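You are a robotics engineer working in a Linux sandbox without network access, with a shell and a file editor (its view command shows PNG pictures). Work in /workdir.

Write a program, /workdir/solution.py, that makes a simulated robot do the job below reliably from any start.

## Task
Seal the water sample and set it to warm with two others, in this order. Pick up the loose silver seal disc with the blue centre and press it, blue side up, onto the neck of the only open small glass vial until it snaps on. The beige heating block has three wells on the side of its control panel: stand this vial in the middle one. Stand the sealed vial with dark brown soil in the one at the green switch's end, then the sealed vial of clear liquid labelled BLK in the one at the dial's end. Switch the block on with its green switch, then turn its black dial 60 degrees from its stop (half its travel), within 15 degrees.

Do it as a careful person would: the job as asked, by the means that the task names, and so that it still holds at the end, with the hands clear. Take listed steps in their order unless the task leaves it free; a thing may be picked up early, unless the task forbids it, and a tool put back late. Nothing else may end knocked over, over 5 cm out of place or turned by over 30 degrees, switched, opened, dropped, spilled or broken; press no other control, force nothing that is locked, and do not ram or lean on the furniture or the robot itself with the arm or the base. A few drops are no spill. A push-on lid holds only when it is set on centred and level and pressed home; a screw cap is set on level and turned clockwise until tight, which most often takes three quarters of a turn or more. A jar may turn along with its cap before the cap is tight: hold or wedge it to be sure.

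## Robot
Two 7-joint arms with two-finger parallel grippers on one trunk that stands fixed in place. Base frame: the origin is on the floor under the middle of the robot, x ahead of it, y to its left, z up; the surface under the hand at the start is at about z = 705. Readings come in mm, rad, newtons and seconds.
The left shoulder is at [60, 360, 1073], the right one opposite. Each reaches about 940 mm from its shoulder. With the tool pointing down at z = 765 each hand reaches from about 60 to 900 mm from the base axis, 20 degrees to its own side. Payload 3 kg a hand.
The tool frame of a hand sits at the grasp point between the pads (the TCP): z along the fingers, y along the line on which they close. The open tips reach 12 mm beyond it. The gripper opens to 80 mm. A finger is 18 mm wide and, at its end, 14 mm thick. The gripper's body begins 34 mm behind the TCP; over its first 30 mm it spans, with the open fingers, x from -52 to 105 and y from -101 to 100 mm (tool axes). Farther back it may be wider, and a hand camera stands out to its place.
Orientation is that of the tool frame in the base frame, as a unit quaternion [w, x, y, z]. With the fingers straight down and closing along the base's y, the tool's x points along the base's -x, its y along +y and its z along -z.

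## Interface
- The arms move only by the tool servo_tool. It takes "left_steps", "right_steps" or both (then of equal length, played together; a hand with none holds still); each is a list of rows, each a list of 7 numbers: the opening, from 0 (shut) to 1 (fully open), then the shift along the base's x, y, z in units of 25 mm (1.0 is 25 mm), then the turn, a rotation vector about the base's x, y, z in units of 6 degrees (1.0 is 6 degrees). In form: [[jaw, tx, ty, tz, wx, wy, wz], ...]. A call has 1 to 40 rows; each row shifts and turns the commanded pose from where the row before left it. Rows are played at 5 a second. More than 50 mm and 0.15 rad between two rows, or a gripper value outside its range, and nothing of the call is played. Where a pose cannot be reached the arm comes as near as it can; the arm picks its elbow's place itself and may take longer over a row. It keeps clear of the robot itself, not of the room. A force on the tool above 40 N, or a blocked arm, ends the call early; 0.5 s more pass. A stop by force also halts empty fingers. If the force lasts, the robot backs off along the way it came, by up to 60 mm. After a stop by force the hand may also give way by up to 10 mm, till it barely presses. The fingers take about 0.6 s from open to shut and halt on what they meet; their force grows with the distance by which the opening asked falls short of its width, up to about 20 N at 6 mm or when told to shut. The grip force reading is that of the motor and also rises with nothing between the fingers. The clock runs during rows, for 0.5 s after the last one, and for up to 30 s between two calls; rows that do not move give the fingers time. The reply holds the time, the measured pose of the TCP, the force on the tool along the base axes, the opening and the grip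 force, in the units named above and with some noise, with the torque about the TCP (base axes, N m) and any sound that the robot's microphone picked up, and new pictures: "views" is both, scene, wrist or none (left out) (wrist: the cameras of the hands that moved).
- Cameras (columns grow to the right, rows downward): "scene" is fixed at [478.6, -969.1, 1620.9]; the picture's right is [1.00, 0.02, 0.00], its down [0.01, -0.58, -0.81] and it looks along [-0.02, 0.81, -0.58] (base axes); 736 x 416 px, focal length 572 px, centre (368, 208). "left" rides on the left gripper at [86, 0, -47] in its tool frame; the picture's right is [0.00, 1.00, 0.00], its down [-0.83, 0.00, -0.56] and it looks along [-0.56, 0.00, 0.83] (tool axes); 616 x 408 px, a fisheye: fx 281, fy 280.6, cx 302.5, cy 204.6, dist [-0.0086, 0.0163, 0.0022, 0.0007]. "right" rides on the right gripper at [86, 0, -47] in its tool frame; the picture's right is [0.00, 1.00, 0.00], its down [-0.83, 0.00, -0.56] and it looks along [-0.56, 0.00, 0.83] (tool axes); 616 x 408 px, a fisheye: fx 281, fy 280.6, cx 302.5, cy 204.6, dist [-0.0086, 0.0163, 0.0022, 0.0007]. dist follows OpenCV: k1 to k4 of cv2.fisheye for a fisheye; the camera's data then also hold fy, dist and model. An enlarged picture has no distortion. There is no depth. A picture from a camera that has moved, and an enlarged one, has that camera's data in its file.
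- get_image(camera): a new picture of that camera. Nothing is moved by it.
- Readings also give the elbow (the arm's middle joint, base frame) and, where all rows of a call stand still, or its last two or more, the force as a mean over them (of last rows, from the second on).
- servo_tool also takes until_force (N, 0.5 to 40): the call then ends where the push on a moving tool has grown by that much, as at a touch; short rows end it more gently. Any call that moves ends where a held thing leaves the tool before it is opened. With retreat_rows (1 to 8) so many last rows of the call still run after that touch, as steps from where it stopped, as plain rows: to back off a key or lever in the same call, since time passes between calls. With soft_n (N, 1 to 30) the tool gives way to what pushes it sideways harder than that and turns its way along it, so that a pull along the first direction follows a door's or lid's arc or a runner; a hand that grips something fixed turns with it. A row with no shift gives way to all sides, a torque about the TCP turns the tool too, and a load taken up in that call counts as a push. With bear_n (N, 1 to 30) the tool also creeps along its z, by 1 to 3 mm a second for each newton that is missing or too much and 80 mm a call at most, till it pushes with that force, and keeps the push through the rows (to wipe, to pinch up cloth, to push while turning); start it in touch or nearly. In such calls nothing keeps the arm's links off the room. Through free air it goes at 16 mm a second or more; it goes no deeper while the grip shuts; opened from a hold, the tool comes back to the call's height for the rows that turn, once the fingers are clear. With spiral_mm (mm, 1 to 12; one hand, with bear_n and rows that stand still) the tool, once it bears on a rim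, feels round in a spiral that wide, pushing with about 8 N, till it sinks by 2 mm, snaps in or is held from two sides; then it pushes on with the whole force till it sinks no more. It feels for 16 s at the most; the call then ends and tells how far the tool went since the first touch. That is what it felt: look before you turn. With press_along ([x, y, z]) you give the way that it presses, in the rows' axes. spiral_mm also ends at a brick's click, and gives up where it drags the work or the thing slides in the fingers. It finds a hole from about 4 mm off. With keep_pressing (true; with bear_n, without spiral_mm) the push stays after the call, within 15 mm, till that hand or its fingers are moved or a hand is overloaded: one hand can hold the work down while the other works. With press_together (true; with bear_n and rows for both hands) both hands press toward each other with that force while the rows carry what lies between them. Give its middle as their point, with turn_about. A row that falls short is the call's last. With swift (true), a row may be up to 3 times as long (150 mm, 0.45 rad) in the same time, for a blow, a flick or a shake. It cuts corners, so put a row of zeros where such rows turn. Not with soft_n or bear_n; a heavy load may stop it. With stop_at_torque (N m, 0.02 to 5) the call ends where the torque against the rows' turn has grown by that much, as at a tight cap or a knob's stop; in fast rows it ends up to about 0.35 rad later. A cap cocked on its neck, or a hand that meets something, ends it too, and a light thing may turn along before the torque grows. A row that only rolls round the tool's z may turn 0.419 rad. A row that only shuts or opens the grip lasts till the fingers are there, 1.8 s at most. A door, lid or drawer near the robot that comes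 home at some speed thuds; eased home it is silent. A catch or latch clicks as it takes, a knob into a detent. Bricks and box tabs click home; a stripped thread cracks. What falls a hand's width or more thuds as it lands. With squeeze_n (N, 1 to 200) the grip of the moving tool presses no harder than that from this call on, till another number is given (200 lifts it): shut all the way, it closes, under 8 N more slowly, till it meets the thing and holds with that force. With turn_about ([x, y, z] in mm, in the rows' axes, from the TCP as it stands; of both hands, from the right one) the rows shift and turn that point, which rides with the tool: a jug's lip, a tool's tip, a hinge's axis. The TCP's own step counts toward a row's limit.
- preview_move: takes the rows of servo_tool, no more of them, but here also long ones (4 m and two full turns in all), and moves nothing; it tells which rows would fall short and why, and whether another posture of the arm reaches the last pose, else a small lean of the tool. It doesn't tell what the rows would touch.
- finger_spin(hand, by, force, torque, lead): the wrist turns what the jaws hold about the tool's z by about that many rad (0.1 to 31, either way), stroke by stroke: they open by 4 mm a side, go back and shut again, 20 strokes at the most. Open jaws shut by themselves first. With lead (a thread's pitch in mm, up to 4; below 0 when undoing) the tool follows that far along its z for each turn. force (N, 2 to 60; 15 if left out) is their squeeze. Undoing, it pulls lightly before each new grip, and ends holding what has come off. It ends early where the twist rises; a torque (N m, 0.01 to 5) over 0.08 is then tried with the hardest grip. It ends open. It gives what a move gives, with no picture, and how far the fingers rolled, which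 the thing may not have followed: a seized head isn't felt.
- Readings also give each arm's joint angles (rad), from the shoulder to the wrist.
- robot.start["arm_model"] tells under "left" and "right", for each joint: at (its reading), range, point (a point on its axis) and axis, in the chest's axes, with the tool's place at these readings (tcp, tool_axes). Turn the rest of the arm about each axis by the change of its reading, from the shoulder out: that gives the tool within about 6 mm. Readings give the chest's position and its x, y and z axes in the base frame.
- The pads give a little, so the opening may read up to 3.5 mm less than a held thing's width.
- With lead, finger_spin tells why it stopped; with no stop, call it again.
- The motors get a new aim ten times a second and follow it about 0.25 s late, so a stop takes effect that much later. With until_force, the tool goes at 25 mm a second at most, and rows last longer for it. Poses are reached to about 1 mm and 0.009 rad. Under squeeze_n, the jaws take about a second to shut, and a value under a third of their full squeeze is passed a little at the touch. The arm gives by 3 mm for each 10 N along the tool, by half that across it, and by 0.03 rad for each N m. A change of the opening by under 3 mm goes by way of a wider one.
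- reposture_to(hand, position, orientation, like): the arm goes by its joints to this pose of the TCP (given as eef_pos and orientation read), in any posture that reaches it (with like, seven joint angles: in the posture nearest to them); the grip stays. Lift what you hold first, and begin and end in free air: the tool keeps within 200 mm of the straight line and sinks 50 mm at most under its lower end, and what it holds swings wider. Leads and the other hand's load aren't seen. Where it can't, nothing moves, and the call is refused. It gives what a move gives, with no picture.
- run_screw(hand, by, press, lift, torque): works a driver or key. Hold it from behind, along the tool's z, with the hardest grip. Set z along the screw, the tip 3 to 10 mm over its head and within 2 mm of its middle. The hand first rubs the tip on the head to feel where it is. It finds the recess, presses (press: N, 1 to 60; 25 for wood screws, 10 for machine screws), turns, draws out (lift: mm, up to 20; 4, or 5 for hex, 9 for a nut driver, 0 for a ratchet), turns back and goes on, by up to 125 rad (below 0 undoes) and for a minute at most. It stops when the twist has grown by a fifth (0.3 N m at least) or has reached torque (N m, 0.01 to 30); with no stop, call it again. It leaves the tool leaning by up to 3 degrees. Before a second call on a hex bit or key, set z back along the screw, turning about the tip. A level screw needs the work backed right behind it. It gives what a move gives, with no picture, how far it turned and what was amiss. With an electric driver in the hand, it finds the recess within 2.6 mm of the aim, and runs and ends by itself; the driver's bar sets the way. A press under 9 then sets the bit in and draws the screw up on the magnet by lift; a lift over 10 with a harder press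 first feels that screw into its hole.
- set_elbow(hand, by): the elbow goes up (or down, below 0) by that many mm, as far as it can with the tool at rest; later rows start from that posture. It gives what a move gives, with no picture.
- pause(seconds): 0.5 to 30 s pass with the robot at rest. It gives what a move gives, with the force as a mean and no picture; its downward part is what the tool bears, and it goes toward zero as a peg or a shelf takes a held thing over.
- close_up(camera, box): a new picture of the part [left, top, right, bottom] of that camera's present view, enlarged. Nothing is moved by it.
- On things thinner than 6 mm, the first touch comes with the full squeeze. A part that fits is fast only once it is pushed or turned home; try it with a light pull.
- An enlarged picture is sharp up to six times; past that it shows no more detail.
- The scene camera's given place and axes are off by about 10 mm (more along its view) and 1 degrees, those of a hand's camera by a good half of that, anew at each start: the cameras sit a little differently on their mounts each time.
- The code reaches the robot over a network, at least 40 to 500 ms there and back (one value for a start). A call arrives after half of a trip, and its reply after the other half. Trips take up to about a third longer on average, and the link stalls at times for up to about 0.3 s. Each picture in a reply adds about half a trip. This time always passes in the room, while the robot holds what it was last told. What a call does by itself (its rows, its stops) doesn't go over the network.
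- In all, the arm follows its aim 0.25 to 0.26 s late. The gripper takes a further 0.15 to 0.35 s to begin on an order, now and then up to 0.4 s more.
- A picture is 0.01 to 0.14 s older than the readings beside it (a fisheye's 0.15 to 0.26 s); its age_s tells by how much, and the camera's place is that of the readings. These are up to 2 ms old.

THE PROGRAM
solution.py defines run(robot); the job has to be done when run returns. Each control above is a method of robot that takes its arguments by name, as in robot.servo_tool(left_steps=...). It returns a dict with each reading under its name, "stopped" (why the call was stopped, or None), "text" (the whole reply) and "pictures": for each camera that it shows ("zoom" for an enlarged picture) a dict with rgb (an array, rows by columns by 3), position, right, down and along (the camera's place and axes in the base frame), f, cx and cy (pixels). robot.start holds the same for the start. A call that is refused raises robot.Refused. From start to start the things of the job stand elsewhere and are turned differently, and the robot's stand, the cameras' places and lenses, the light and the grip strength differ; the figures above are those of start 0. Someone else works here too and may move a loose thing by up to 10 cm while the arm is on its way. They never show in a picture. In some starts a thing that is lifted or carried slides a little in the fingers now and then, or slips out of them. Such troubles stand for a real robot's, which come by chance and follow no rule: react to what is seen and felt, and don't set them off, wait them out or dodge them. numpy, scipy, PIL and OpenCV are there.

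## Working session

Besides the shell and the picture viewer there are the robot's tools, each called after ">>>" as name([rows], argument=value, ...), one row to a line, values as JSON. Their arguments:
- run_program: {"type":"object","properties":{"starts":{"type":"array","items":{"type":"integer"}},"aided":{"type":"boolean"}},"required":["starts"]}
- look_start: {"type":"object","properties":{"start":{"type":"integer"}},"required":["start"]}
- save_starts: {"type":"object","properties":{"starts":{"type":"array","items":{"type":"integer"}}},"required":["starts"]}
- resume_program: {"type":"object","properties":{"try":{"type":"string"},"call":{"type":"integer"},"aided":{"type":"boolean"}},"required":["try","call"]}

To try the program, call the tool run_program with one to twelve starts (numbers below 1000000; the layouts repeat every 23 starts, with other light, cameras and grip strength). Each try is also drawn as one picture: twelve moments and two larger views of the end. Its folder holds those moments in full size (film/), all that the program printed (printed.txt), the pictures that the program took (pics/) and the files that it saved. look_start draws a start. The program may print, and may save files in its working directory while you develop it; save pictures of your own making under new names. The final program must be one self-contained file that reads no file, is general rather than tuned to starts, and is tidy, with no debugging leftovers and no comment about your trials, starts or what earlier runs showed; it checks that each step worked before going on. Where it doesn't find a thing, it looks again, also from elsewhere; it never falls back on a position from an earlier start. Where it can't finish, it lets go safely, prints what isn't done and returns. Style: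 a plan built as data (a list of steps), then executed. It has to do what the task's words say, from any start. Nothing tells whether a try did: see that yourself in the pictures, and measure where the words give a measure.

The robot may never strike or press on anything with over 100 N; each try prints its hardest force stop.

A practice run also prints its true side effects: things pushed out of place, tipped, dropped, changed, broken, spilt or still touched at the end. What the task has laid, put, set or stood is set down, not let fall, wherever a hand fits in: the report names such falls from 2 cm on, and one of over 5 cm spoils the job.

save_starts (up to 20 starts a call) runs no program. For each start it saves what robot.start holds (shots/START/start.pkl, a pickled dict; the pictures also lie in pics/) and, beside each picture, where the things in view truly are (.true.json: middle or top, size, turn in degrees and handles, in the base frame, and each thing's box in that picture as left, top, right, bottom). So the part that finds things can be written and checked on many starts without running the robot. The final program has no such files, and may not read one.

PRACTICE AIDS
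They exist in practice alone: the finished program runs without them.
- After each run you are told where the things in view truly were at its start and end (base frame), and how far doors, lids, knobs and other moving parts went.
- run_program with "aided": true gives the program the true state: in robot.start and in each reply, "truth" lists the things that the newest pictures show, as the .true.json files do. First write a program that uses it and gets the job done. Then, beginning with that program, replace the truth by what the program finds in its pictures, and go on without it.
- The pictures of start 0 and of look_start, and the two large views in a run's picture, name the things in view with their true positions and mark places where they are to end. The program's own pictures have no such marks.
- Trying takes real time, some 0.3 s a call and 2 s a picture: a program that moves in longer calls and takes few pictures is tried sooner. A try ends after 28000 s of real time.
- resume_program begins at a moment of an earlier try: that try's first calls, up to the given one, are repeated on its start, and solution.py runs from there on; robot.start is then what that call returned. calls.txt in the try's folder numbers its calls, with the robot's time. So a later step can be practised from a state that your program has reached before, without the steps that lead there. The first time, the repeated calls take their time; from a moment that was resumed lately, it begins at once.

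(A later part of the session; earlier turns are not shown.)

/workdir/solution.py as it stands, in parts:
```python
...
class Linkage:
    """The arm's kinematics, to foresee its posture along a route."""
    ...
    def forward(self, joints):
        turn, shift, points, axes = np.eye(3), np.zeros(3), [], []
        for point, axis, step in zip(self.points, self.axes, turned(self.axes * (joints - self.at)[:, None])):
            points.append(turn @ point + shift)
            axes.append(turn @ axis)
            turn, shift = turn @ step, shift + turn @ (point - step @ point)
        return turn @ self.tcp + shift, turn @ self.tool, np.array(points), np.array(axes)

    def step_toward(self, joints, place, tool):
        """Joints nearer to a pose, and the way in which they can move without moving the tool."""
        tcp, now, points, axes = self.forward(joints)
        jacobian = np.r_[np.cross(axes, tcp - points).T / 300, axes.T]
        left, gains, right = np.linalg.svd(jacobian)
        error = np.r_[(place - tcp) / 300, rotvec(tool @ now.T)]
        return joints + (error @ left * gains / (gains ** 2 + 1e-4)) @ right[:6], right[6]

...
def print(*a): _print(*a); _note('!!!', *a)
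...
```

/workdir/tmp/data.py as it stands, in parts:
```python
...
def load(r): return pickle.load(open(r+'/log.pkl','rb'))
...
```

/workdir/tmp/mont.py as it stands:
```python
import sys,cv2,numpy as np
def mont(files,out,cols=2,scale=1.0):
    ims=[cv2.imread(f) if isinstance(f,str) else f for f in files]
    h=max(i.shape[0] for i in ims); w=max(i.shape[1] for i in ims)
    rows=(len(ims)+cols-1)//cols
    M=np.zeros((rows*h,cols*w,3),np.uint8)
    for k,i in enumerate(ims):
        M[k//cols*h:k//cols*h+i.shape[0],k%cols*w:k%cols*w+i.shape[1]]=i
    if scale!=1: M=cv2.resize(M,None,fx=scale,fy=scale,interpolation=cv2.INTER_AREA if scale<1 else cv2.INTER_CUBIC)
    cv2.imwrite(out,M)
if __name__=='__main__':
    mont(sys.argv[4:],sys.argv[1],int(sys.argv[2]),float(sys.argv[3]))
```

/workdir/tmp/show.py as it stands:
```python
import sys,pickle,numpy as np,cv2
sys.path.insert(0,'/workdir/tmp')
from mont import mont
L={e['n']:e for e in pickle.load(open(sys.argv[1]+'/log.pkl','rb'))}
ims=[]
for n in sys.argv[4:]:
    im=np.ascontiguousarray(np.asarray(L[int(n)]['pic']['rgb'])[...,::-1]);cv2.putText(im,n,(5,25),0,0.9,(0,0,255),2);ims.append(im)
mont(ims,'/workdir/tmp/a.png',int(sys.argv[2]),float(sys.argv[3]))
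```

View /workdir/runs/025_start26/film.png

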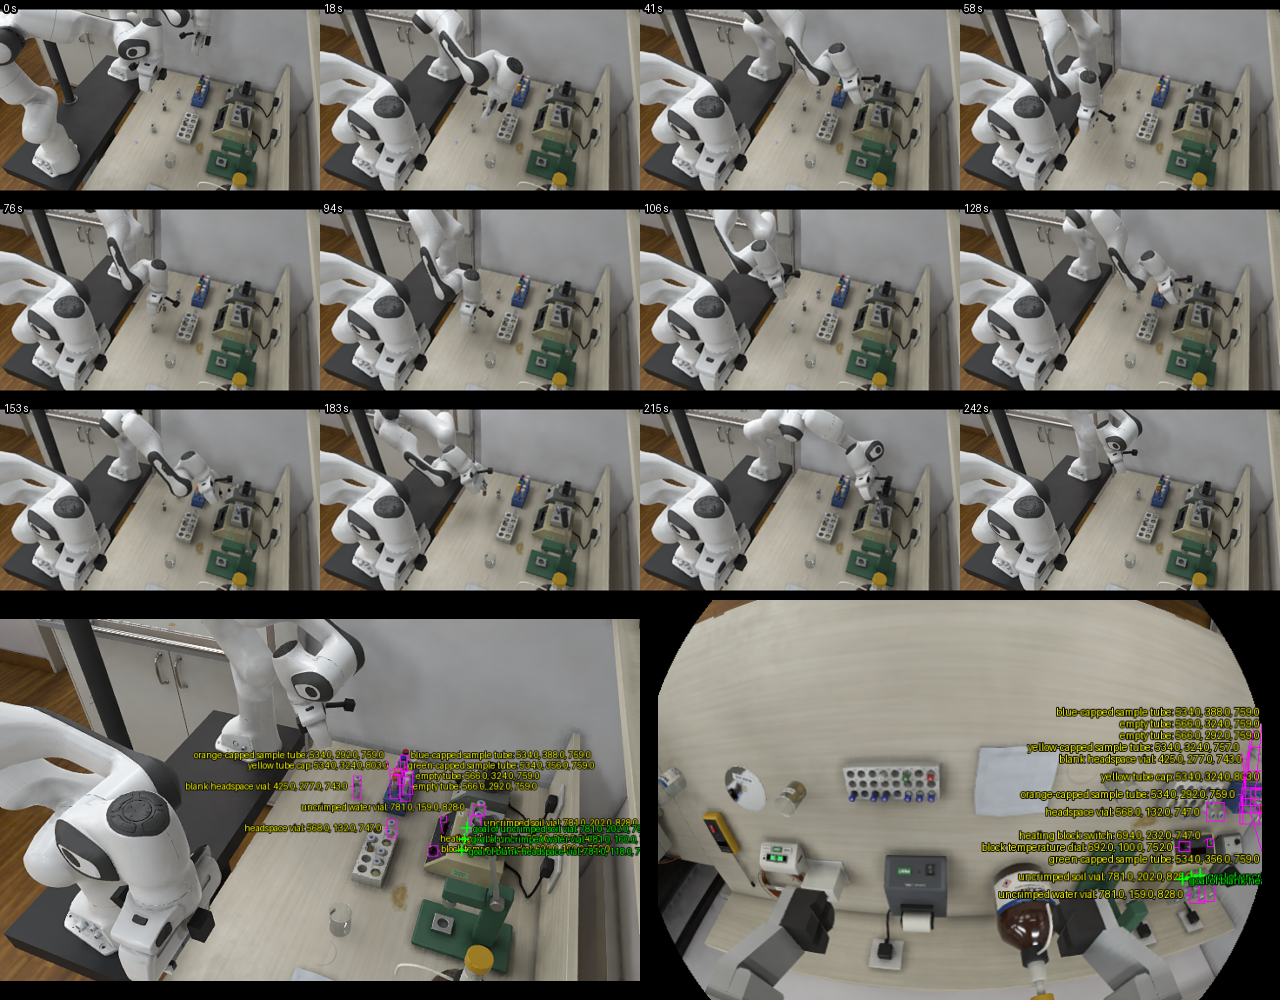

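```bash
cd /workdir; for s in 25 29; do sed -n '/switch_on/,$p' runs/025_start$s/trace.txt | grep -v "get_image\|close_up" | cut -c1-170; echo; done
```

```text
161 travel<face_panel<switch_on t247 [697.3 179.6 812.7] F [-0.7  0.2 -0.6] w 0.0 el 222 
164 shift<settle<switch_on t249 [720.8 180.1 764.1] F [ 0.3 -0.3  0.1] w 0.0 el 218 
165 shift<feel<switch_on t253 [730.9 179.6 757. ] F [-0.3 -0.8 -0.3] w 0.0 el 222 row 17: the force on the tool passed its limit at 40 N (the readings are from after the 
166 shift<switch_on t254 [718.8 180.1 766.3] F [ 0.  -0.3 -1. ] w 0.0 el 216 
167 travel<face_panel<switch_on t256 [696. 179. 812.] F [-0.3  0.4 -0.5] w 0.0 el 217 
169 travel<rise<go t257 [698.3 180.1 860.9] F [ 0.4 -0.4  0.2] w 38.1 el 251 
    = best_swivel (1.63, 0.62, 9)
170 prepare<go<face_panel t258 [698.4 179.7 860.9] F [-0.3  0.3 -0.9] w 38.1 el 245 
171 prepare<go<face_panel t260 [698.4 179.9 861.1] F [-0.5  0.5  0. ] w 38.1 el 242 
172 prepare<go<face_panel t261 [698.4 180.2 861. ] F [-0.2  0.4 -0.4] w 38.1 el 232 
173 prepare<go<face_panel t262 [698.3 179.6 860.9] F [ 0.5  0.5 -1.1] w 38.1 el 222 
174 prepare<go<face_panel t264 [698.2 179.9 861. ] F [0.  0.6 0.3] w 38.1 el 212 
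175 travel<go<face_panel t266 [702.5  48.6 864.3] F [ 1.3 -0.2 -0.1] w 38.1 el 123 
176 travel<face_panel<read_dial t268 [702.8  48.9 811.6] F [ 0.7 -0.6 -0.6] w 38.1 el 115 
    = pointer_angle -60.1
178 shift<set_dial t269 [702.4  47.7 812.2] F [ 0.  -0.2  0.6] w 38.1 el 136 
179 shift<settle<set_dial t271 [715.2  49.  774.3] F [ 0.  -0.5 -0.1] w 38.1 el 133 
180 shift<settle<set_dial t272 [714.1  48.6 774.2] F [-1.1 -0.2  0.2] w 38.1 el 138 
181 shift<settle<set_dial t273 [714.9  48.7 773.8] F [-0.6 -0.1  0.4] w 38.1 el 137 
182 shift<feel<set_dial t275 [733.7  49.8 757.9] F [ 0.  -0.2  0.1] w 38.1 el 136 
183 grip<set_dial t276 [733.6  49.6 759.7] F [-2.8  1.9  3.9] w 17.2 el 140 
184 shift<set_dial t279 [733.6  49.1 759.7] F [0.3 0.8 3.8] w 17.2 el 110 
185 grip<set_dial t281 [733.6  49.1 759.7] F [ 0.9 -1.2  0.6] w 38.2 el 110 
186 shift<set_dial t283 [734.7  48.1 758.8] F [ 0.7 -0.2  0. ] w 38.2 el 136 
187 grip<set_dial t285 [733.2  49.2 759.7] F [-5.1  1.4  2.2] w 16.8 el 137 row 1: the force on the tool passed its limit at 40 N (the readings are from after the stop)
188 shift<set_dial t287 [733.4  48.5 759.8] F [-2.9  1.1  2.1] w 16.7 el 113 
189 grip<set_dial t289 [734.2  48.8 758.8] F [-0.4  0.2 -0.8] w 37.7 el 114  heard: click
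190 shift<set_dial t290 [715.4  48.8 775.2] F [ 0.   0.1 -0.9] w 37.7 el 106 
191 shift<set_dial t292 [714.5  49.1 775.8] F [ 0.8  0.2 -0.5] w 37.7 el 120 
192 travel<face_panel<read_dial t293 [703.1  48.5 811.4] F [-0.1 -0.7 -0.9] w 37.7 el 126 
    = pointer_angle 1.6
194 travel<rise<go t295 [702.1  48.7 860.6] F [ 0.3  0.1 -0.2] w 37.7 el 128 
195 travel<go<withdraw t298 [ 480.5  129.9 1030.1] F [-0.2  0.8 -0.3] w 37.7 el 183 

166 travel<face_panel<switch_on t255 [749.4 130.8 812.8] F [ 0.1 -0.1  0.6] w 0.0 el 156 
169 shift<settle<switch_on t257 [771.7 131.1 765. ] F [ 0.7 -0.6  0.7] w 0.0 el 158 
170 shift<settle<switch_on t258 [772.5 130.6 764.7] F [0.2 0.7 0. ] w 0.0 el 162 
171 shift<settle<switch_on t258 [772.5 130.7 764.8] F [-0.1  0.  -0.5] w 0.0 el 162 
172 shift<settle<switch_on t259 [772.7 131.8 765. ] F [ 0.6  0.8 -0.2] w 0.0 el 160 
173 shift<feel<switch_on t263 [781.9 131.8 757.9] F [-0.5 -0.3 -0.1] w 0.0 el 162 row 15: TOUCH heard: click
174 shift<switch_on t264 [771.2 132.4 767.4] F [ 0.5 -0.3  0.2] w 0.0 el 160 
175 travel<face_panel<switch_on t265 [747.  131.1 812.7] F [-0.3  0.8 -0.8] w 0.0 el 153 
177 travel<rise<go t267 [748.3 132.2 859.5] F [ 1.   0.6 -0.4] w 37.9 el 156 
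    = best_swivel (1.05, 0.86, 4)
178 prepare<go<face_panel t269 [748.5 132.5 859.5] F [-0.3  0.7  0.4] w 37.9 el 185 
179 prepare<go<face_panel t270 [748.7 132.5 859.3] F [0.2 1.2 0.7] w 37.9 el 200 
180 travel<go<face_panel t272 [752.6  -2.3 865.4] F [-0.2 -0.8  0. ] w 37.9 el 146 
181 travel<face_panel<read_dial t274 [754.3   0.3 810.3] F [ 0.   0.4 -1. ] w 37.9 el 136 
    = pointer_angle -60.2
183 shift<set_dial t276 [755.1  -0.1 811.4] F [-0.9 -0.8  0.1] w 37.9 el 150 
184 shift<settle<set_dial t277 [766.6  -0.4 773.8] F [ 0.9 -0.1  0.1] w 37.9 el 148 
185 shift<feel<set_dial t279 [785.2   0.4 759. ] F [ 0.7 -0.8 -0.2] w 37.9 el 154 
186 grip<set_dial t281 [784.5   0.4 760.3] F [-3.2  1.5  3.2] w 17.4 el 157 
187 shift<set_dial t283 [784.5  -0.6 760.5] F [-1.1 -1.   4.2] w 17.4 el 147 
188 grip<set_dial t285 [784.5  -0.6 760.5] F [-0.3 -1.1 -1.2] w 38.3 el 147 
189 shift<set_dial t288 [784.7   0.3 758.4] F [-0.4 -1.3  0.2] w 38.3 el 155 
190 grip<set_dial t290 [785.    0.2 758.6] F [ 0.  -0.5  0.4] w 21.3 el 158 
191 shift<set_dial t292 [785.5  -0.3 758.1] F [ 0.1 -2.5  0.1] w 21.3 el 148  heard: click
192 grip<set_dial t294 [785.7   0.2 758.2] F [0.  0.7 0.9] w 38.4 el 148 
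193 shift<set_dial t295 [764.7   0.6 774.4] F [-0.3  0.5  0.5] w 38.4 el 140 
194 shift<set_dial t296 [765.9  -0.  774.9] F [0.2 0.3 0.3] w 38.4 el 143 
195 travel<face_panel<read_dial t298 [752.7   0.5 811.4] F [-0.2  0.5  0.3] w 38.4 el 146 
    = pointer_angle 1.0
197 travel<rise<go t300 [753.1  -1.3 861.1] F [0.1 0.2 0.5] w 38.4 el 149 
    = best_swivel (26.5, 0.43, 4)
198 prepare<go<withdraw t301 [753.2  -1.  860.6] F [-0.5 -0.7 -0.4] w 38.4 el 130 
199 prepare<go<withdraw t302 [753.4  -1.8 861.5] F [ 0.9 -0.1 -0.3] w 38.4 el 105 
200 travel<go<withdraw t306 [ 480.5  129.5 1027.8] F [-0.4  0.5 -0.2] w 38.4 el 168 
```

```bash
cd /workdir; for s in 25 26 29; do echo == $s; grep "best_swivel\|prepare\|best_approach\|recognise\|calibrate" runs/025_start$s/trace.txt | cut -c1-170 | head -42; done
```

```text
== 25
    = best_swivel (1.66, 0.33, 7)
3 prepare<go<views_from t8 [ 479.1  131.7 1030.1] F [0.1 0.1 0.1] w 79.9 el 329 
4 prepare<go<views_from t9 [ 478.9  131.5 1029.8] F [-0.8  0.3  1.4] w 79.9 el 301 
5 prepare<go<views_from t10 [ 479.4  131.9 1030. ] F [ 0.1 -0.5  0. ] w 79.9 el 271 
6 prepare<go<views_from t12 [ 479.3  131.4 1030.1] F [ 0.  -0.6 -0.1] w 79.9 el 214 
    = best_swivel (2.56, 0.32, 2)
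11 prepare<go<views_from t19 [489.7 -99.5 989.6] F [-0.4 -0.4 -0.1] w 79.9 el 93 
    = calibrate (0.05, array([-3.2, -0.8, -8.1]), array([ 0.3, -0.2, -0.2]))
    = recognise (704.9, {'blank': [418.0, 253.0, 781.0], 'soil': [429.0, 99.0, 781.0], 'disc': [369.0, -171.0, 706.0], 'water': [428.0, -70.0, 705.0]}, [(80.1, 1.0, 0.13)
    = recognise (704.9, {'soil': [429.0, 99.0, 781.0], 'disc': [369.0, -171.0, 705.0], 'water': [427.0, -74.0, 705.0]}, [(-0.1, 0.0, -0.08), (76.2, 0.19, 0.12), (28.8, 0.
    = best_swivel (1.74, 0.22, 3)
    = best_approach 10
    = best_swivel (1.74, 0.22, 3)
31 prepare<go<take_disc t56 [ 407.1 -180.   955.4] F [-0.5 -0.1 -0.2] w 79.9 el 127 
32 prepare<go<take_disc t57 [ 406.9 -180.8  955.3] F [ 0.3  0.7 -1.1] w 79.9 el 104 
    = recognise (704.9, {'blank': [419.0, 250.0, 784.0], 'soil': [429.0, 98.0, 782.0], 'water': [430.0, -71.0, 781.0]}, [(76.3, 0.0, -0.1), (77.3, 0.21, 0.13), (79.0, 0.1
    = best_approach 10
    = best_swivel (1.01, 0.39, 2)
80 prepare<go<stand_vial t124 [720.2 107.3 914.3] F [0.2 0.5 0.2] w 21.3 el 130 
    = recognise (704.9, {'blank': [418.0, 253.0, 781.0], 'soil': [429.0, 99.0, 781.0]}, [(76.2, 0.0, 0.06), (76.0, 0.08, -0.1), (80.0, 1.0, 0.13), (80.1, 1.0, 0.15), (80.
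    = best_approach 10
    = best_swivel (2.98, 2.65, 2)
108 prepare<go<stand_vial t167 [719.1 151.4 913.3] F [0.2 1.3 0.1] w 21.3 el 148 
    = best_swivel (2.21, 1.87, 7)
120 prepare<go<views_from t185 [720.8 150.2 912.8] F [0.  0.  0.2] w 28.3 el 125 
121 prepare<go<views_from t187 [720.7 150.3 913.3] F [ 0.   0.1 -0.3] w 28.3 el 92 
122 prepare<go<views_from t188 [721.1 150.  913.1] F [-0.6 -1.3 -0.7] w 28.3 el 58 
123 prepare<go<views_from t189 [721.2 150.6 913. ] F [ 0.7  0.1 -0.2] w 28.3 el 44 
    = best_swivel (1.38, 1.38, 0)
    = recognise (704.9, {'blank': [418.0, 253.0, 781.0]}, [(81.3, 1.0, 0.09), (76.4, 0.0, -0.12), (81.3, 0.85, -0.07), (81.8, 1.0, 0.0), (84.2, 1.0, 0.09), (83.9, 0.85, 0
    = best_swivel (1.7, 1.59, 1)
    = best_swivel (3.79, 2.13, 2)
    = best_swivel (5.8, 3.84, 2)
    = best_swivel (1.42, 0.33, 5)
    = best_approach 90
    = best_swivel (1.42, 0.33, 5)
130 prepare<go<take_vial t200 [406.5 168.  955.3] F [-0.3 -0.7  0.6] w 28.3 el 115 
131 prepare<go<take_vial t201 [407.  168.3 955.6] F [ 0.4 -0.5 -0.1] w 28.3 el 180 
132 prepare<go<take_vial t202 [406.7 168.3 955.2] F [ 0.1  1.1 -0.3] w 28.3 el 225 
    = best_swivel (1.87, 0.88, 5)
157 prepare<go<face_panel t240 [720.2  66.6 914.6] F [ 0.8  0.2 -0.3] w 28.3 el 142 
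158 prepare<go<face_panel t242 [720.1  65.9 914. ] F [-0.1  0.2 -0.3] w 28.3 el 167 
== 26
    = best_swivel (1.66, 0.34, 7)
3 prepare<go<views_from t9 [ 478.5  130.4 1029.8] F [0.2 0.2 0.2] w 79.8 el 324 
4 prepare<go<views_from t10 [ 478.4  130.4 1029.9] F [ 0.2 -0.4  0.2] w 79.8 el 303 
5 prepare<go<views_from t11 [ 478.4  130.6 1029.8] F [-0.1 -0.2 -0.3] w 79.8 el 269 
6 prepare<go<views_from t13 [ 478.8  130.8 1029.3] F [ 0.2  0.4 -0.7] w 79.8 el 205 
    = best_swivel (2.65, 0.32, 2)
11 prepare<go<views_from t20 [489.8 -99.1 989.5] F [ 1.  -0.1 -0.4] w 79.8 el 90 
    = calibrate (0.11, array([-3.5, -4.8, -4.4]), array([ 0.5, -0. , -0.1]))
    = recognise (705.8, {'water': [377.0, -19.0, 706.0], 'blank': [426.0, 277.0, 782.0], 'soil': [381.0, 150.0, 782.0], 'disc': [320.0, -120.0, 705.0]}, [(79.7, 0.98, 0.1
    = recognise (705.8, {'water': [381.0, -23.0, 706.0], 'soil': [381.0, 150.0, 782.0], 'disc': [321.0, -120.0, 706.0]}, [(0.6, 0.0, -0.07), (76.2, 0.27, 0.16), (33.4, 1.
    = best_approach 0
    = recognise (705.8, {'soil': [381.0, 150.0, 781.0], 'water': [382.0, -21.0, 782.0]}, [(75.7, 0.0, -0.09), (75.5, 0.19, 0.12), (79.6, 0.96, 0.22), (24.1, 0.0, 9)])
    = best_approach 0
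    = best_swivel (1.27, 1.01, 3)
82 prepare<go<stand_vial t130 [672.2 160.5 914.6] F [ 0.9  0.2 -0.2] w 21.9 el 161 
83 prepare<go<stand_vial t131 [672.5 160.  915.2] F [-0.2 -0.1  0.1] w 21.9 el 146 
    = best_swivel (1.57, 1.19, 9)
96 prepare<go<views_from t151 [673.3 159.7 914.3] F [ 0.1 -0.2 -0.3] w 28.7 el 152 
97 prepare<go<views_from t152 [673.1 159.6 914.4] F [0.7 0.5 0.5] w 28.7 el 124 
98 prepare<go<views_from t154 [673.2 159.9 914.1] F [-0.1 -0.8  0.9] w 28.7 el 87 
99 prepare<go<views_from t155 [673.4 160.1 914.1] F [-0.2 -0.2 -0.8] w 28.7 el 52 
100 prepare<go<views_from t157 [673.  159.3 914.1] F [-0.4 -0.2 -0.6] w 28.7 el 35 
    = recognise (705.8, {'blank': [426.0, 277.0, 782.0], 'soil': [381.0, 150.0, 782.0]}, [(76.2, 0.0, 0.03), (76.1, 0.1, -0.1), (79.4, 0.81, 0.19), (79.2, 1.0, 0.2), (79.
    = best_swivel (1.22, 1.22, 0)
    = best_swivel (1.07, 0.76, 1)
    = best_approach 10
    = best_swivel (1.07, 0.76, 1)
107 prepare<go<take_vial t167 [404.4 114.6 956.2] F [-0.5  0.3 -0.6] w 28.7 el 127 
    = best_swivel (1.77, 0.56, 3)
119 prepare<go<stand_vial t184 [380.1 149.1 892.2] F [-0.7 -0.4  0. ] w 21.3 el 146 
120 prepare<go<stand_vial t185 [380.6 148.2 892. ] F [ 1.  -0.1  0.4] w 21.3 el 164 
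    = best_swivel (3.54, 2.04, 10)
123 prepare<go<stand_vial t191 [669.  200.9 914.7] F [ 0.   0.4 -0.9] w 21.3 el 191 
124 prepare<go<stand_vial t192 [669.4 201.3 914.2] F [0.3 0.7 0.2] w 21.3 el 194 
125 prepare<go<stand_vial t193 [669.  201.2 914.6] F [ 0.3  0.  -0.4] w 21.3 el 204 
126 prepare<go<stand_vial t195 [669.2 201.4 914.4] F [ 0.8  0.9 -0.6] w 21.3 el 209 
127 prepare<go<stand_vial t196 [669.7 200.7 914.8] F [0.9 0.  0.6] w 21.3 el 228 
    = best_swivel (5.13, 3.29, 5)
143 prepare<go<views_from t219 [671.6 202.5 914.6] F [ 0.2 -0.8  0.8] w 28.4 el 168 
144 prepare<go<views_from t220 [672.  202.5 914.5] F [1.1 0.  0.4] w 28.4 el 171 
145 prepare<go<views_from t221 [672.4 202.5 914.8] F [-0.3  0.6 -0.2] w 28.4 el 185 
    = best_swivel (3.3, 3.3, 0)
== 29
    = best_swivel (1.66, 0.36, 7)
3 prepare<go<views_from t8 [ 479.6  128.9 1028.1] F [0.5 0.2 0.3] w 79.8 el 324 
4 prepare<go<views_from t9 [ 479.9  128.5 1028. ] F [-1.   0.5  0.8] w 79.8 el 302 
5 prepare<go<views_from t10 [ 480.   128.9 1027.9] F [-1.  -0.5 -0.9] w 79.8 el 272 
6 prepare<go<views_from t12 [ 479.4  128.7 1027.5] F [ 0.5 -0.6  0.1] w 79.8 el 218 
    = best_swivel (2.56, 0.32, 2)
11 prepare<go<views_from t18 [ 487.3 -100.   988.7] F [0.2 0.3 0.3] w 79.8 el 89 
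    = calibrate (0.07, array([2.2, 0.6, 5.9]), array([ 0.6, -0. ,  0.8]))
    = recognise (705.2, {'blank': [421.0, 209.0, 781.0], 'disc': [421.0, -220.0, 707.0], 'soil': [481.0, 50.0, 781.0], 'water': [479.0, -118.0, 705.0]}, [(75.9, 0.0, 0.1)
    = recognise (705.2, {'disc': [421.0, -220.0, 705.0], 'water': [476.0, -123.0, 705.0]}, [(-0.1, 0.0, -0.06)])
    = best_swivel (1.41, 0.41, 2)
    = best_approach 20
    = best_swivel (1.41, 0.41, 2)
31 prepare<go<take_disc t56 [ 410.7 -181.   955.4] F [-0.2 -0.2 -0.1] w 79.8 el 112 
    = recognise (705.2, {'blank': [420.0, 212.0, 779.0], 'soil': [481.0, 52.0, 779.0], 'water': [481.0, -120.0, 779.0]}, [(74.0, 0.0, -0.09), (73.6, 0.33, -0.05), (74.3, 
    = best_approach 10
    = recognise (705.2, {'blank': [420.0, 210.0, 780.0], 'soil': [481.0, 50.0, 780.0]}, [(75.2, 0.0, 0.08), (74.6, 0.12, -0.06), (79.4, 0.83, 0.06), (79.1, 1.0, 0.17), (7
    = best_approach 10
    = best_swivel (2.04, 1.2, 2)
113 prepare<go<stand_vial t168 [770.3  99.7 913.6] F [0.  0.8 0.4] w 21.5 el 116 
    = best_swivel (2.22, 1.79, 7)
127 prepare<go<views_from t188 [772.   99.9 914. ] F [-1.2  0.3 -0.4] w 28.8 el 113 
128 prepare<go<views_from t190 [772.5  99.9 914.3] F [-0.2  0.2  0.4] w 28.8 el 87 
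129 prepare<go<views_from t191 [772.2  99.9 914.3] F [0.2 0.  0. ] w 28.8 el 65 
130 prepare<go<views_from t192 [772.4 100.1 913.6] F [ 0.1 -0.4 -0.3] w 28.8 el 57 
    = best_swivel (1.36, 1.36, 0)
    = recognise (705.2, {'blank': [421.0, 209.0, 781.0]}, [(76.0, 0.0, -0.11), (79.3, 0.79, -0.08), (83.4, 0.92, 0.1), (78.4, 1.0, -0.03), (78.4, 1.0, 0.06)])
    = best_swivel (1.1, 0.36, 5)
    = best_approach 150
    = best_swivel (1.1, 0.36, 5)
137 prepare<go<take_vial t203 [411.1 168.9 955. ] F [-0.4  0.   0. ] w 28.8 el 114 
138 prepare<go<take_vial t205 [411.1 168.7 955. ] F [-0.8 -0.4 -0.1] w 28.8 el 186 
139 prepare<go<take_vial t206 [411.1 168.6 954.9] F [ 0.4 -0.5  0.3] w 28.8 el 230 
    = best_swivel (1.24, 1.15, 2)
150 prepare<go<stand_vial t230 [770.7  18.  914.3] F [ 0.5 -0.2 -1.5] w 21.7 el 153 
    = best_swivel (1.62, 0.75, 3)
163 prepare<go<face_panel t250 [770.   16.1 913.4] F [-0.1 -0.5  0.1] w 28.6 el 112 
164 prepare<go<face_panel t251 [770.6  17.1 912.8] F [ 0.5 -0.7 -0.6] w 28.6 el 91 
    = best_swivel (1.05, 0.86, 4)
178 prepare<go<face_panel t269 [748.5 132.5 859.5] F [-0.3  0.7  0.4] w 37.9 el 185 
179 prepare<go<face_panel t270 [748.7 132.5 859.3] F [0.2 1.2 0.7] w 37.9 el 200 
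    = best_swivel (26.5, 0.43, 4)
```

```bash
cd /workdir; python3 tmp/show.py runs/025_start29 4 0.6 168 182 196 176; grep -h "grip<set_dial" runs/01[34]*/trace.txt runs/013*/trace.txt | cut -c1-130 | head -20
```

```text
222 grip<set_dial t321 [782.9   0.2 758.8] F [-3.1  3.5  2.3] w 17.2 el 248 
224 grip<set_dial t326 [783.    0.2 758.8] F [-0.9  0.4  0.4] w 38.4 el 239 
226 grip<set_dial t330 [784.   -0.2 757.8] F [-1.2  3.  -0.9] w 21.3 el 247 
228 grip<set_dial t334 [783.9  -1.5 758.4] F [-0.8 -0.4  0.2] w 38.3 el 237 
178 grip<set_dial t229 [736.1  50.4 757.1] F [ 1.2  0.2 -0.5] w 21.1 el 246 
180 grip<set_dial t233 [736.1  50.4 757. ] F [ 0.1  0.2 -1. ] w 38.4 el 242 
182 grip<set_dial t237 [734.9  49.9 756.7] F [ 0.5 -0.6 -0.3] w 21.1 el 243 
184 grip<set_dial t240 [736.3  50.3 756.5] F [ 0.7  0.2 -0.1] w 38.4 el 244 
186 grip<set_dial t244 [736.2  50.2 756.4] F [-0.2 -0.7  0.5] w 21.2 el 246 
188 grip<set_dial t250 [735.9  50.2 757.3] F [0.6 0.9 0.5] w 38.4 el 242 
197 grip<set_dial t262 [736.3  50.2 757.7] F [-0.2 -0.4 -0.4] w 21.0 el 242 
199 grip<set_dial t266 [736.3  50.6 757.8] F [-1.3  0.2  0.3] w 38.2 el 246 
186 grip<set_dial t313 [732.8  50.3 758.9] F [-5.1  4.2  3. ] w 17.2 el 272 
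188 grip<set_dial t318 [732.8  50.2 758.9] F [-0.1 -0.7  0.5] w 38.1 el 260 
190 grip<set_dial t323 [732.   49.6 758.4] F [-2.7  4.3  0.8] w 16.8 el 268 
192 grip<set_dial t328 [732.   50.1 758.4] F [-0.6 -0.1 -0.5] w 37.6 el 259 
222 grip<set_dial t321 [782.9   0.2 758.8] F [-3.1  3.5  2.3] w 17.2 el 248 
224 grip<set_dial t326 [783.    0.2 758.8] F [-0.9  0.4  0.4] w 38.4 el 239 
226 grip<set_dial t330 [784.   -0.2 757.8] F [-1.2  3.  -0.9] w 21.3 el 247 
228 grip<set_dial t334 [783.9  -1.5 758.4] F [-0.8 -0.4  0.2] w 38.3 el 237 
```

View /workdir/tmp/a.png

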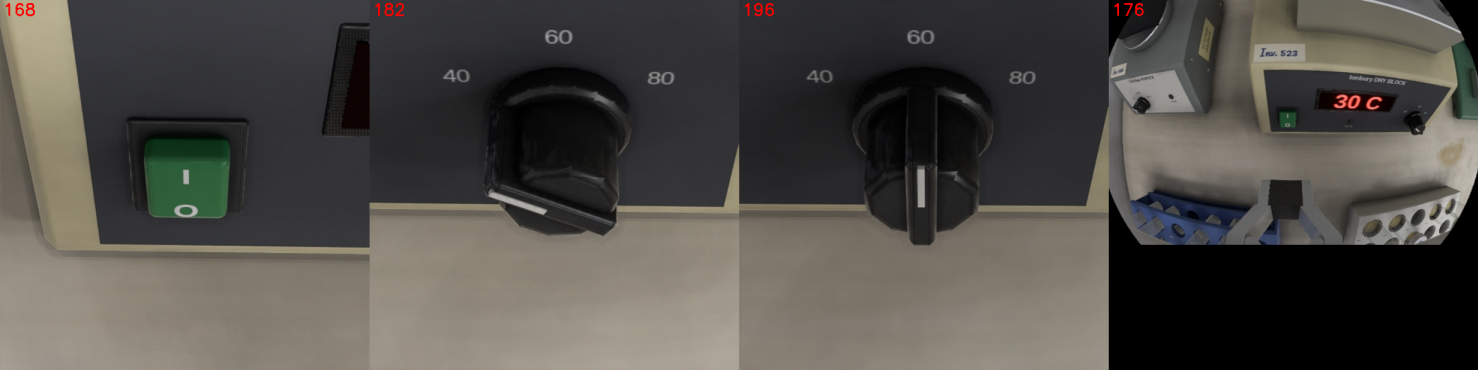

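```bash
cd /workdir; cat > tmp/k9.py <<'E'
import sys,pickle,numpy as np
sys.path.insert(0,'/workdir')
import solution as S
st=pickle.load(open('shots/0/start.pkl','rb'));K=S.Linkage(st,'left')
print(K.range.round(2).tolist())
def terms(j,poses):
    W=np.zeros(5);jj=None
    for place,tool in poses:
        b=j
        for _ in range(2): j=K.step_toward(j,place,tool)[0]
        tcp,_,P,A=K.forward(j);sh,el,wr=P[[0,3,5]]
        side=max(el[1]+60*abs(A[3,1]),wr[1]+60*abs(A[5,1]));room=np.minimum(j-K.range[:,0],K.range[:,1]-j)
        t=np.array([1+(side-abs(sh[1])+10)/60,1+(sh[2]-el[2])/150,1+(0.15-room.min())/0.15,np.abs(j-b).max()/0.5,np.linalg.norm(place-tcp)/5])
        if t[2]>W[2]: jj=room.argmin()
        W=np.maximum(W,t)
    return W.round(1),jj,j
if __name__=='__main__':
  for r,n in (('025_start25',107),('025_start25',119),('025_start26',122),('025_start26',142),('025_start29',112)):
    L={e['n']:e for e in pickle.load(open(f'runs/{r}/log.pkl','rb'))}
    for m in range(n,n+14):
        e=L[m]
        if 'left_eef_pos' in e['reply']:
            j=np.array(e['reply']['left_joint angles']);p,t=K.forward(j)[:2]
            print(r,m,e['chain'][:3],p.round(),j.round(2),terms(j,[(p,t)])[:2])
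    print()
E
python3 tmp/k9.py | cut -c1-200
```

```text
[[-2.86, 2.86], [-1.73, 1.73], [-2.86, 2.86], [0.1, 3.04], [-2.86, 2.86], [-0.58, 3.12], [-3.65, 2.08]]
025_start25 108 ['prepare', 'go', 'stand_vial'] [719. 152. 914.] [-2.  -0.7  2.4  2.   0.6  0.  -2.9] (array([0., 0., 0., 0., 0.]), None)
025_start25 109 ['travel', 'go', 'stand_vial'] [829. 152. 908.] [-2.5 -0.8  2.8  1.6  0.8  0.1 -3.6] (array([0. , 0. , 1.6, 0. , 0. ]), np.int64(6))
025_start25 112 ['shift', 'settle', 'lower_into'] [828. 152. 891.] [-2.5 -0.9  2.8  1.6  0.8  0.1 -3.6] (array([0. , 0. , 1.7, 0. , 0. ]), np.int64(6))
025_start25 113 ['shift', 'settle', 'lower_into'] [829. 151. 890.] [-2.5 -0.9  2.8  1.6  0.8  0.1 -3.6] (array([0. , 0. , 1.7, 0. , 0. ]), np.int64(6))
025_start25 114 ['shift', 'feel', 'lower_into'] [831. 151. 853.] [-2.6 -0.9  2.9  1.5  0.8  0.  -3.6] (array([0. , 0.2, 2.1, 0. , 0. ]), np.int64(2))
025_start25 115 ['grip', 'stand_vial'] [831. 152. 852.] [-2.6 -0.9  2.9  1.5  0.8  0.  -3.6] (array([0. , 0.2, 2.1, 0. , 0. ]), np.int64(2))
025_start25 116 ['shift', 'stand_vial'] [811. 154. 884.] [-2.5 -0.8  2.9  1.6  0.8  0.  -3.6] (array([0., 0., 2., 0., 0.]), np.int64(2))
025_start25 117 ['shift', 'stand_vial'] [811. 155. 909.] [-2.5 -0.8  2.8  1.7  0.8  0.1 -3.6] (array([0. , 0. , 1.8, 0. , 0. ]), np.int64(6))
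025_start25 119 ['travel', 'check_well'] [721. 150. 913.] [-1.9 -0.8  2.3  2.   0.8  0.1 -3.1] (array([0., 0., 0., 0., 0.]), None)
025_start25 120 ['prepare', 'go', 'views_from'] [721. 150. 912.] [-1.9 -0.8  2.3  2.   0.9  0.1 -3.1] (array([0., 0., 0., 0., 0.]), None)

025_start25 119 ['travel', 'check_well'] [721. 150. 913.] [-1.9 -0.8  2.3  2.   0.8  0.1 -3.1] (array([0., 0., 0., 0., 0.]), None)
025_start25 120 ['prepare', 'go', 'views_from'] [721. 150. 912.] [-1.9 -0.8  2.3  2.   0.9  0.1 -3.1] (array([0., 0., 0., 0., 0.]), None)
025_start25 121 ['prepare', 'go', 'views_from'] [721. 150. 914.] [-1.8 -1.   2.1  1.9  1.3  0.3 -3.4] (array([0. , 0.1, 0.1, 0. , 0. ]), np.int64(6))
025_start25 122 ['prepare', 'go', 'views_from'] [721. 150. 914.] [-1.6 -1.2  1.9  1.9  1.5  0.5 -3.4] (array([0. , 0.5, 0.4, 0. , 0. ]), np.int64(6))
025_start25 123 ['prepare', 'go', 'views_from'] [721. 150. 912.] [-1.6 -1.5  1.7  1.9  1.7  0.7 -3.4] (array([0. , 1. , 0.7, 0. , 0. ]), np.int64(1))
025_start25 124 ['travel', 'go', 'views_from'] [326. 241. 953.] [-0.3 -1.4  1.3  3.   1.2  1.2 -2.8] (array([0. , 0.6, 1.9, 0. , 0. ]), np.int64(3))
025_start25 126 ['travel', 'go', 'views_from'] [331. 100. 955.] [-0.4 -1.4  1.4  2.7  1.2  1.2 -2.6] (array([0. , 0.6, 0. , 0. , 0. ]), None)
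025_start25 128 ['travel', 'go', 'views_from'] [406. 168. 955.] [-0.7 -1.3  1.4  2.7  1.2  1.1 -2.8] (array([0. , 0.4, 0. , 0. , 0. ]), None)
025_start25 130 ['prepare', 'go', 'take_vial'] [406. 168. 955.] [-0.7 -1.2  1.4  2.7  1.2  1.  -2.8] (array([0. , 0.2, 0. , 0. , 0. ]), None)
025_start25 131 ['prepare', 'go', 'take_vial'] [407. 169. 956.] [-0.5 -0.8  1.3  2.8  0.8  0.7 -2.6] (array([0. , 0. , 0.1, 0. , 0. ]), np.int64(3))
025_start25 132 ['prepare', 'go', 'take_vial'] [406. 168. 955.] [-0.4 -0.6  1.1  2.8  0.5  0.6 -2.4] (array([0. , 0. , 0.3, 0. , 0. ]), np.int64(3))

025_start26 123 ['prepare', 'go', 'stand_vial'] [669. 200. 915.] [-2.  -0.6  2.3  2.3  0.2 -0.1 -2.6] (array([0., 0., 0., 0., 0.]), None)
025_start26 124 ['prepare', 'go', 'stand_vial'] [669. 200. 914.] [-2.  -0.6  2.3  2.3 -0.2 -0.1 -2.3] (array([0., 0., 0., 0., 0.]), None)
025_start26 125 ['prepare', 'go', 'stand_vial'] [669. 202. 915.] [-2.  -0.6  2.2  2.3 -0.4 -0.1 -2.1] (array([0., 0., 0., 0., 0.]), None)
025_start26 126 ['prepare', 'go', 'stand_vial'] [669. 202. 914.] [-2.1 -0.5  2.2  2.2 -0.8 -0.1 -1.8] (array([0., 0., 0., 0., 0.]), None)
025_start26 127 ['prepare', 'go', 'stand_vial'] [670. 201. 915.] [-2.2 -0.5  2.3  2.2 -1.1 -0.1 -1.5] (array([0., 0., 0., 0., 0.]), None)
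025_start26 128 ['travel', 'go', 'stand_vial'] [780. 203. 908.] [-2.5 -1.   2.3  1.4 -1.8 -0.6 -0.9] (array([0.6, 0.1, 2. , 0. , 0. ]), np.int64(5))
025_start26 131 ['shift', 'settle', 'lower_into'] [781. 202. 894.] [-2.5 -1.   2.3  1.4 -1.8 -0.6 -0.9] (array([0.6, 0.1, 1.9, 0. , 0. ]), np.int64(5))
025_start26 132 ['shift', 'settle', 'lower_into'] [781. 202. 893.] [-2.5 -1.   2.3  1.4 -1.8 -0.6 -0.9] (array([0.6, 0.1, 1.9, 0. , 0. ]), np.int64(5))
025_start26 133 ['shift', 'settle', 'lower_into'] [780. 202. 894.] [-2.5 -1.   2.3  1.4 -1.8 -0.6 -0.9] (array([0.6, 0.1, 1.9, 0. , 0. ]), np.int64(5))
025_start26 134 ['shift', 'settle', 'lower_into'] [780. 202. 894.] [-2.5 -1.   2.3  1.4 -1.8 -0.6 -0.9] (array([0.6, 0.1, 1.9, 0. , 0. ]), np.int64(5))
025_start26 135 ['shift', 'settle', 'lower_into'] [780. 203. 892.] [-2.5 -1.   2.3  1.4 -1.8 -0.6 -0.9] (array([0.7, 0.1, 1.8, 0. , 0. ]), np.int64(5))

025_start26 142 ['travel', 'check_well'] [672. 202. 914.] [-2.  -0.9  2.   1.9 -1.9 -0.4 -0.5] (array([0., 0., 1., 0., 0.]), np.int64(5))
025_start26 143 ['prepare', 'go', 'views_from'] [672. 202. 914.] [-2.  -0.8  2.   1.8 -2.1 -0.4 -0.3] (array([0. , 0. , 0.6, 0. , 0. ]), np.int64(5))
025_start26 144 ['prepare', 'go', 'views_from'] [672. 202. 915.] [-2.1 -0.8  2.1  1.8 -2.2 -0.3 -0.2] (array([0. , 0. , 0.5, 0. , 0. ]), np.int64(5))
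025_start26 145 ['prepare', 'go', 'views_from'] [672. 202. 915.] [-2.1 -0.7  2.2  1.7 -2.6 -0.3  0.1] (array([0. , 0. , 0.3, 0. , 0. ]), np.int64(5))
025_start26 146 ['travel', 'go', 'views_from'] [343. 240. 953.] [-0.8 -0.5  1.2  2.6 -2.9 -0.6  0.7] (array([0., 0., 2., 0., 0.]), np.int64(5))
025_start26 148 ['travel', 'go', 'views_from'] [342. 232. 951.] [-0.8 -0.5  1.2  2.5 -2.8 -0.6  0.7] (array([0., 0., 2., 0., 0.]), np.int64(5))
025_start26 149 ['travel', 'go', 'views_from'] [340. 236. 952.] [-0.7 -0.5  1.2  2.6 -2.8 -0.6  0.7] (array([0., 0., 2., 0., 0.]), np.int64(5))
025_start26 151 ['travel', 'go', 'views_from'] [339. 228. 950.] [-0.7 -0.5  1.2  2.6 -2.9 -0.6  0.8] (array([0., 0., 2., 0., 0.]), np.int64(4))
025_start26 152 ['travel', 'go', 'views_from'] [338. 234. 951.] [-0.7 -0.5  1.2  2.6 -2.9 -0.6  0.8] (array([0., 0., 2., 0., 0.]), np.int64(4))
025_start26 154 ['travel', 'go', 'views_from'] [338. 227. 950.] [-0.7 -0.5  1.2  2.6 -2.9 -0.6  0.8] (array([0., 0., 2., 0., 0.]), np.int64(5))
025_start26 155 ['travel', 'go', 'views_from'] [337. 234. 951.] [-0.7 -0.5  1.2  2.6 -2.9 -0.6  0.8] (array([0., 0., 2., 0., 0.]), np.int64(4))

025_start29 113 ['prepare', 'go', 'stand_vial'] [770.  99. 914.] [-2.  -1.   2.3  1.7  0.7  0.2 -2.9] (array([0. , 0.1, 0. , 0. , 0. ]), None)
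025_start29 114 ['travel', 'go', 'stand_vial'] [881. 102. 909.] [-2.5 -1.1  2.7  1.2  0.6  0.3 -3.3] (array([0. , 0.4, 0.7, 0. , 0. ]), np.int64(2))
025_start29 117 ['shift', 'settle', 'lower_into'] [880. 103. 890.] [-2.5 -1.1  2.7  1.2  0.6  0.3 -3.3] (array([0. , 0.4, 0.8, 0. , 0. ]), np.int64(2))
025_start29 118 ['shift', 'settle', 'lower_into'] [880. 101. 892.] [-2.5 -1.1  2.7  1.2  0.6  0.3 -3.3] (array([0. , 0.4, 0.8, 0. , 0. ]), np.int64(2))
025_start29 119 ['shift', 'settle', 'lower_into'] [881. 101. 891.] [-2.5 -1.1  2.7  1.2  0.6  0.3 -3.3] (array([0. , 0.4, 0.8, 0. , 0. ]), np.int64(2))
025_start29 120 ['shift', 'settle', 'lower_into'] [880. 101. 892.] [-2.5 -1.1  2.7  1.2  0.6  0.3 -3.3] (array([0. , 0.4, 0.8, 0. , 0. ]), np.int64(2))
025_start29 121 ['shift', 'feel', 'lower_into'] [881. 103. 852.] [-2.5 -1.2  2.7  1.2  0.7  0.2 -3.3] (array([0. , 0.6, 1. , 0. , 0. ]), np.int64(2))
025_start29 122 ['grip', 'stand_vial'] [881. 103. 852.] [-2.5 -1.2  2.7  1.2  0.7  0.2 -3.3] (array([0. , 0.6, 1. , 0. , 0. ]), np.int64(2))
025_start29 123 ['shift', 'stand_vial'] [861. 105. 883.] [-2.5 -1.   2.7  1.3  0.7  0.2 -3.4] (array([0. , 0.3, 1. , 0. , 0. ]), np.int64(2))
025_start29 124 ['shift', 'stand_vial'] [861. 106. 908.] [-2.5 -1.   2.7  1.4  0.7  0.2 -3.4] (array([0. , 0.2, 0.9, 0. , 0. ]), np.int64(2))
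```

```bash
cd /workdir; ls runs/025_start29/film; python3 - <<'E'
import cv2,glob,sys
sys.path.insert(0,'tmp')
from mont import mont
f=sorted(glob.glob('runs/025_start29/film/*'))
ims=[cv2.imread(x) for x in f if x.endswith(('png','jpg'))][:12]
print([i.shape for i in ims][:2])
mont([ims[i] for i in (0,1,6,7)],'tmp/a.png',2,1.0)
import pickle,numpy as np
st=pickle.load(open('shots/0/start.pkl','rb'))
m=st['arm_model']['left']
for k in m: print(k,np.round(m[k],2).tolist())
E
```

```text
00_0s.png
01_17s.png
02_38s.png
03_58s.png
04_76s.png
05_98s.png
06_128s.png
07_154s.png
08_184s.png
09_229s.png
10_272s.png
11_306s.png
[(400, 640, 3), (400, 640, 3)]
at [0.09, -0.56, 0.09, 2.56, 0.05, 1.14, 0.14]
range [[-2.86, 2.86], [-1.73, 1.73], [-2.86, 2.86], [0.1, 3.04], [-2.86, 2.86], [-0.58, 3.12], [-3.65, 2.08]]
point [[60.0, 360.0, 0.0], [60.0, 360.0, 0.0], [-107.9, 374.7, 267.3], [-39.4, 361.2, 311.1], [339.3, 302.8, 224.8], [339.3, 302.8, 224.8], [426.4, 290.4, 117.8]]
axis [[0.0, 0.0, -1.0], [0.09, 1.0, 0.0], [0.53, -0.05, -0.85], [0.16, 0.99, 0.05], [-0.9, 0.13, 0.42], [0.14, 0.99, 0.0], [0.0, 0.0, 1.0]]Traceback (most recent call last):
  File "<stdin>", line 11, in <module>
    return _wrapfunc(a, 'round', decimals=decimals, out=out)
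    return _wrapit(obj, method, *args, **kwds)
    result = getattr(arr, method)(*args, **kwds)
numpy._core._exceptions._UFuncOutputCastingError: Cannot cast ufunc 'multiply' output from dtype('float64') to dtype('bool') with casting rule 'same_kind'
```

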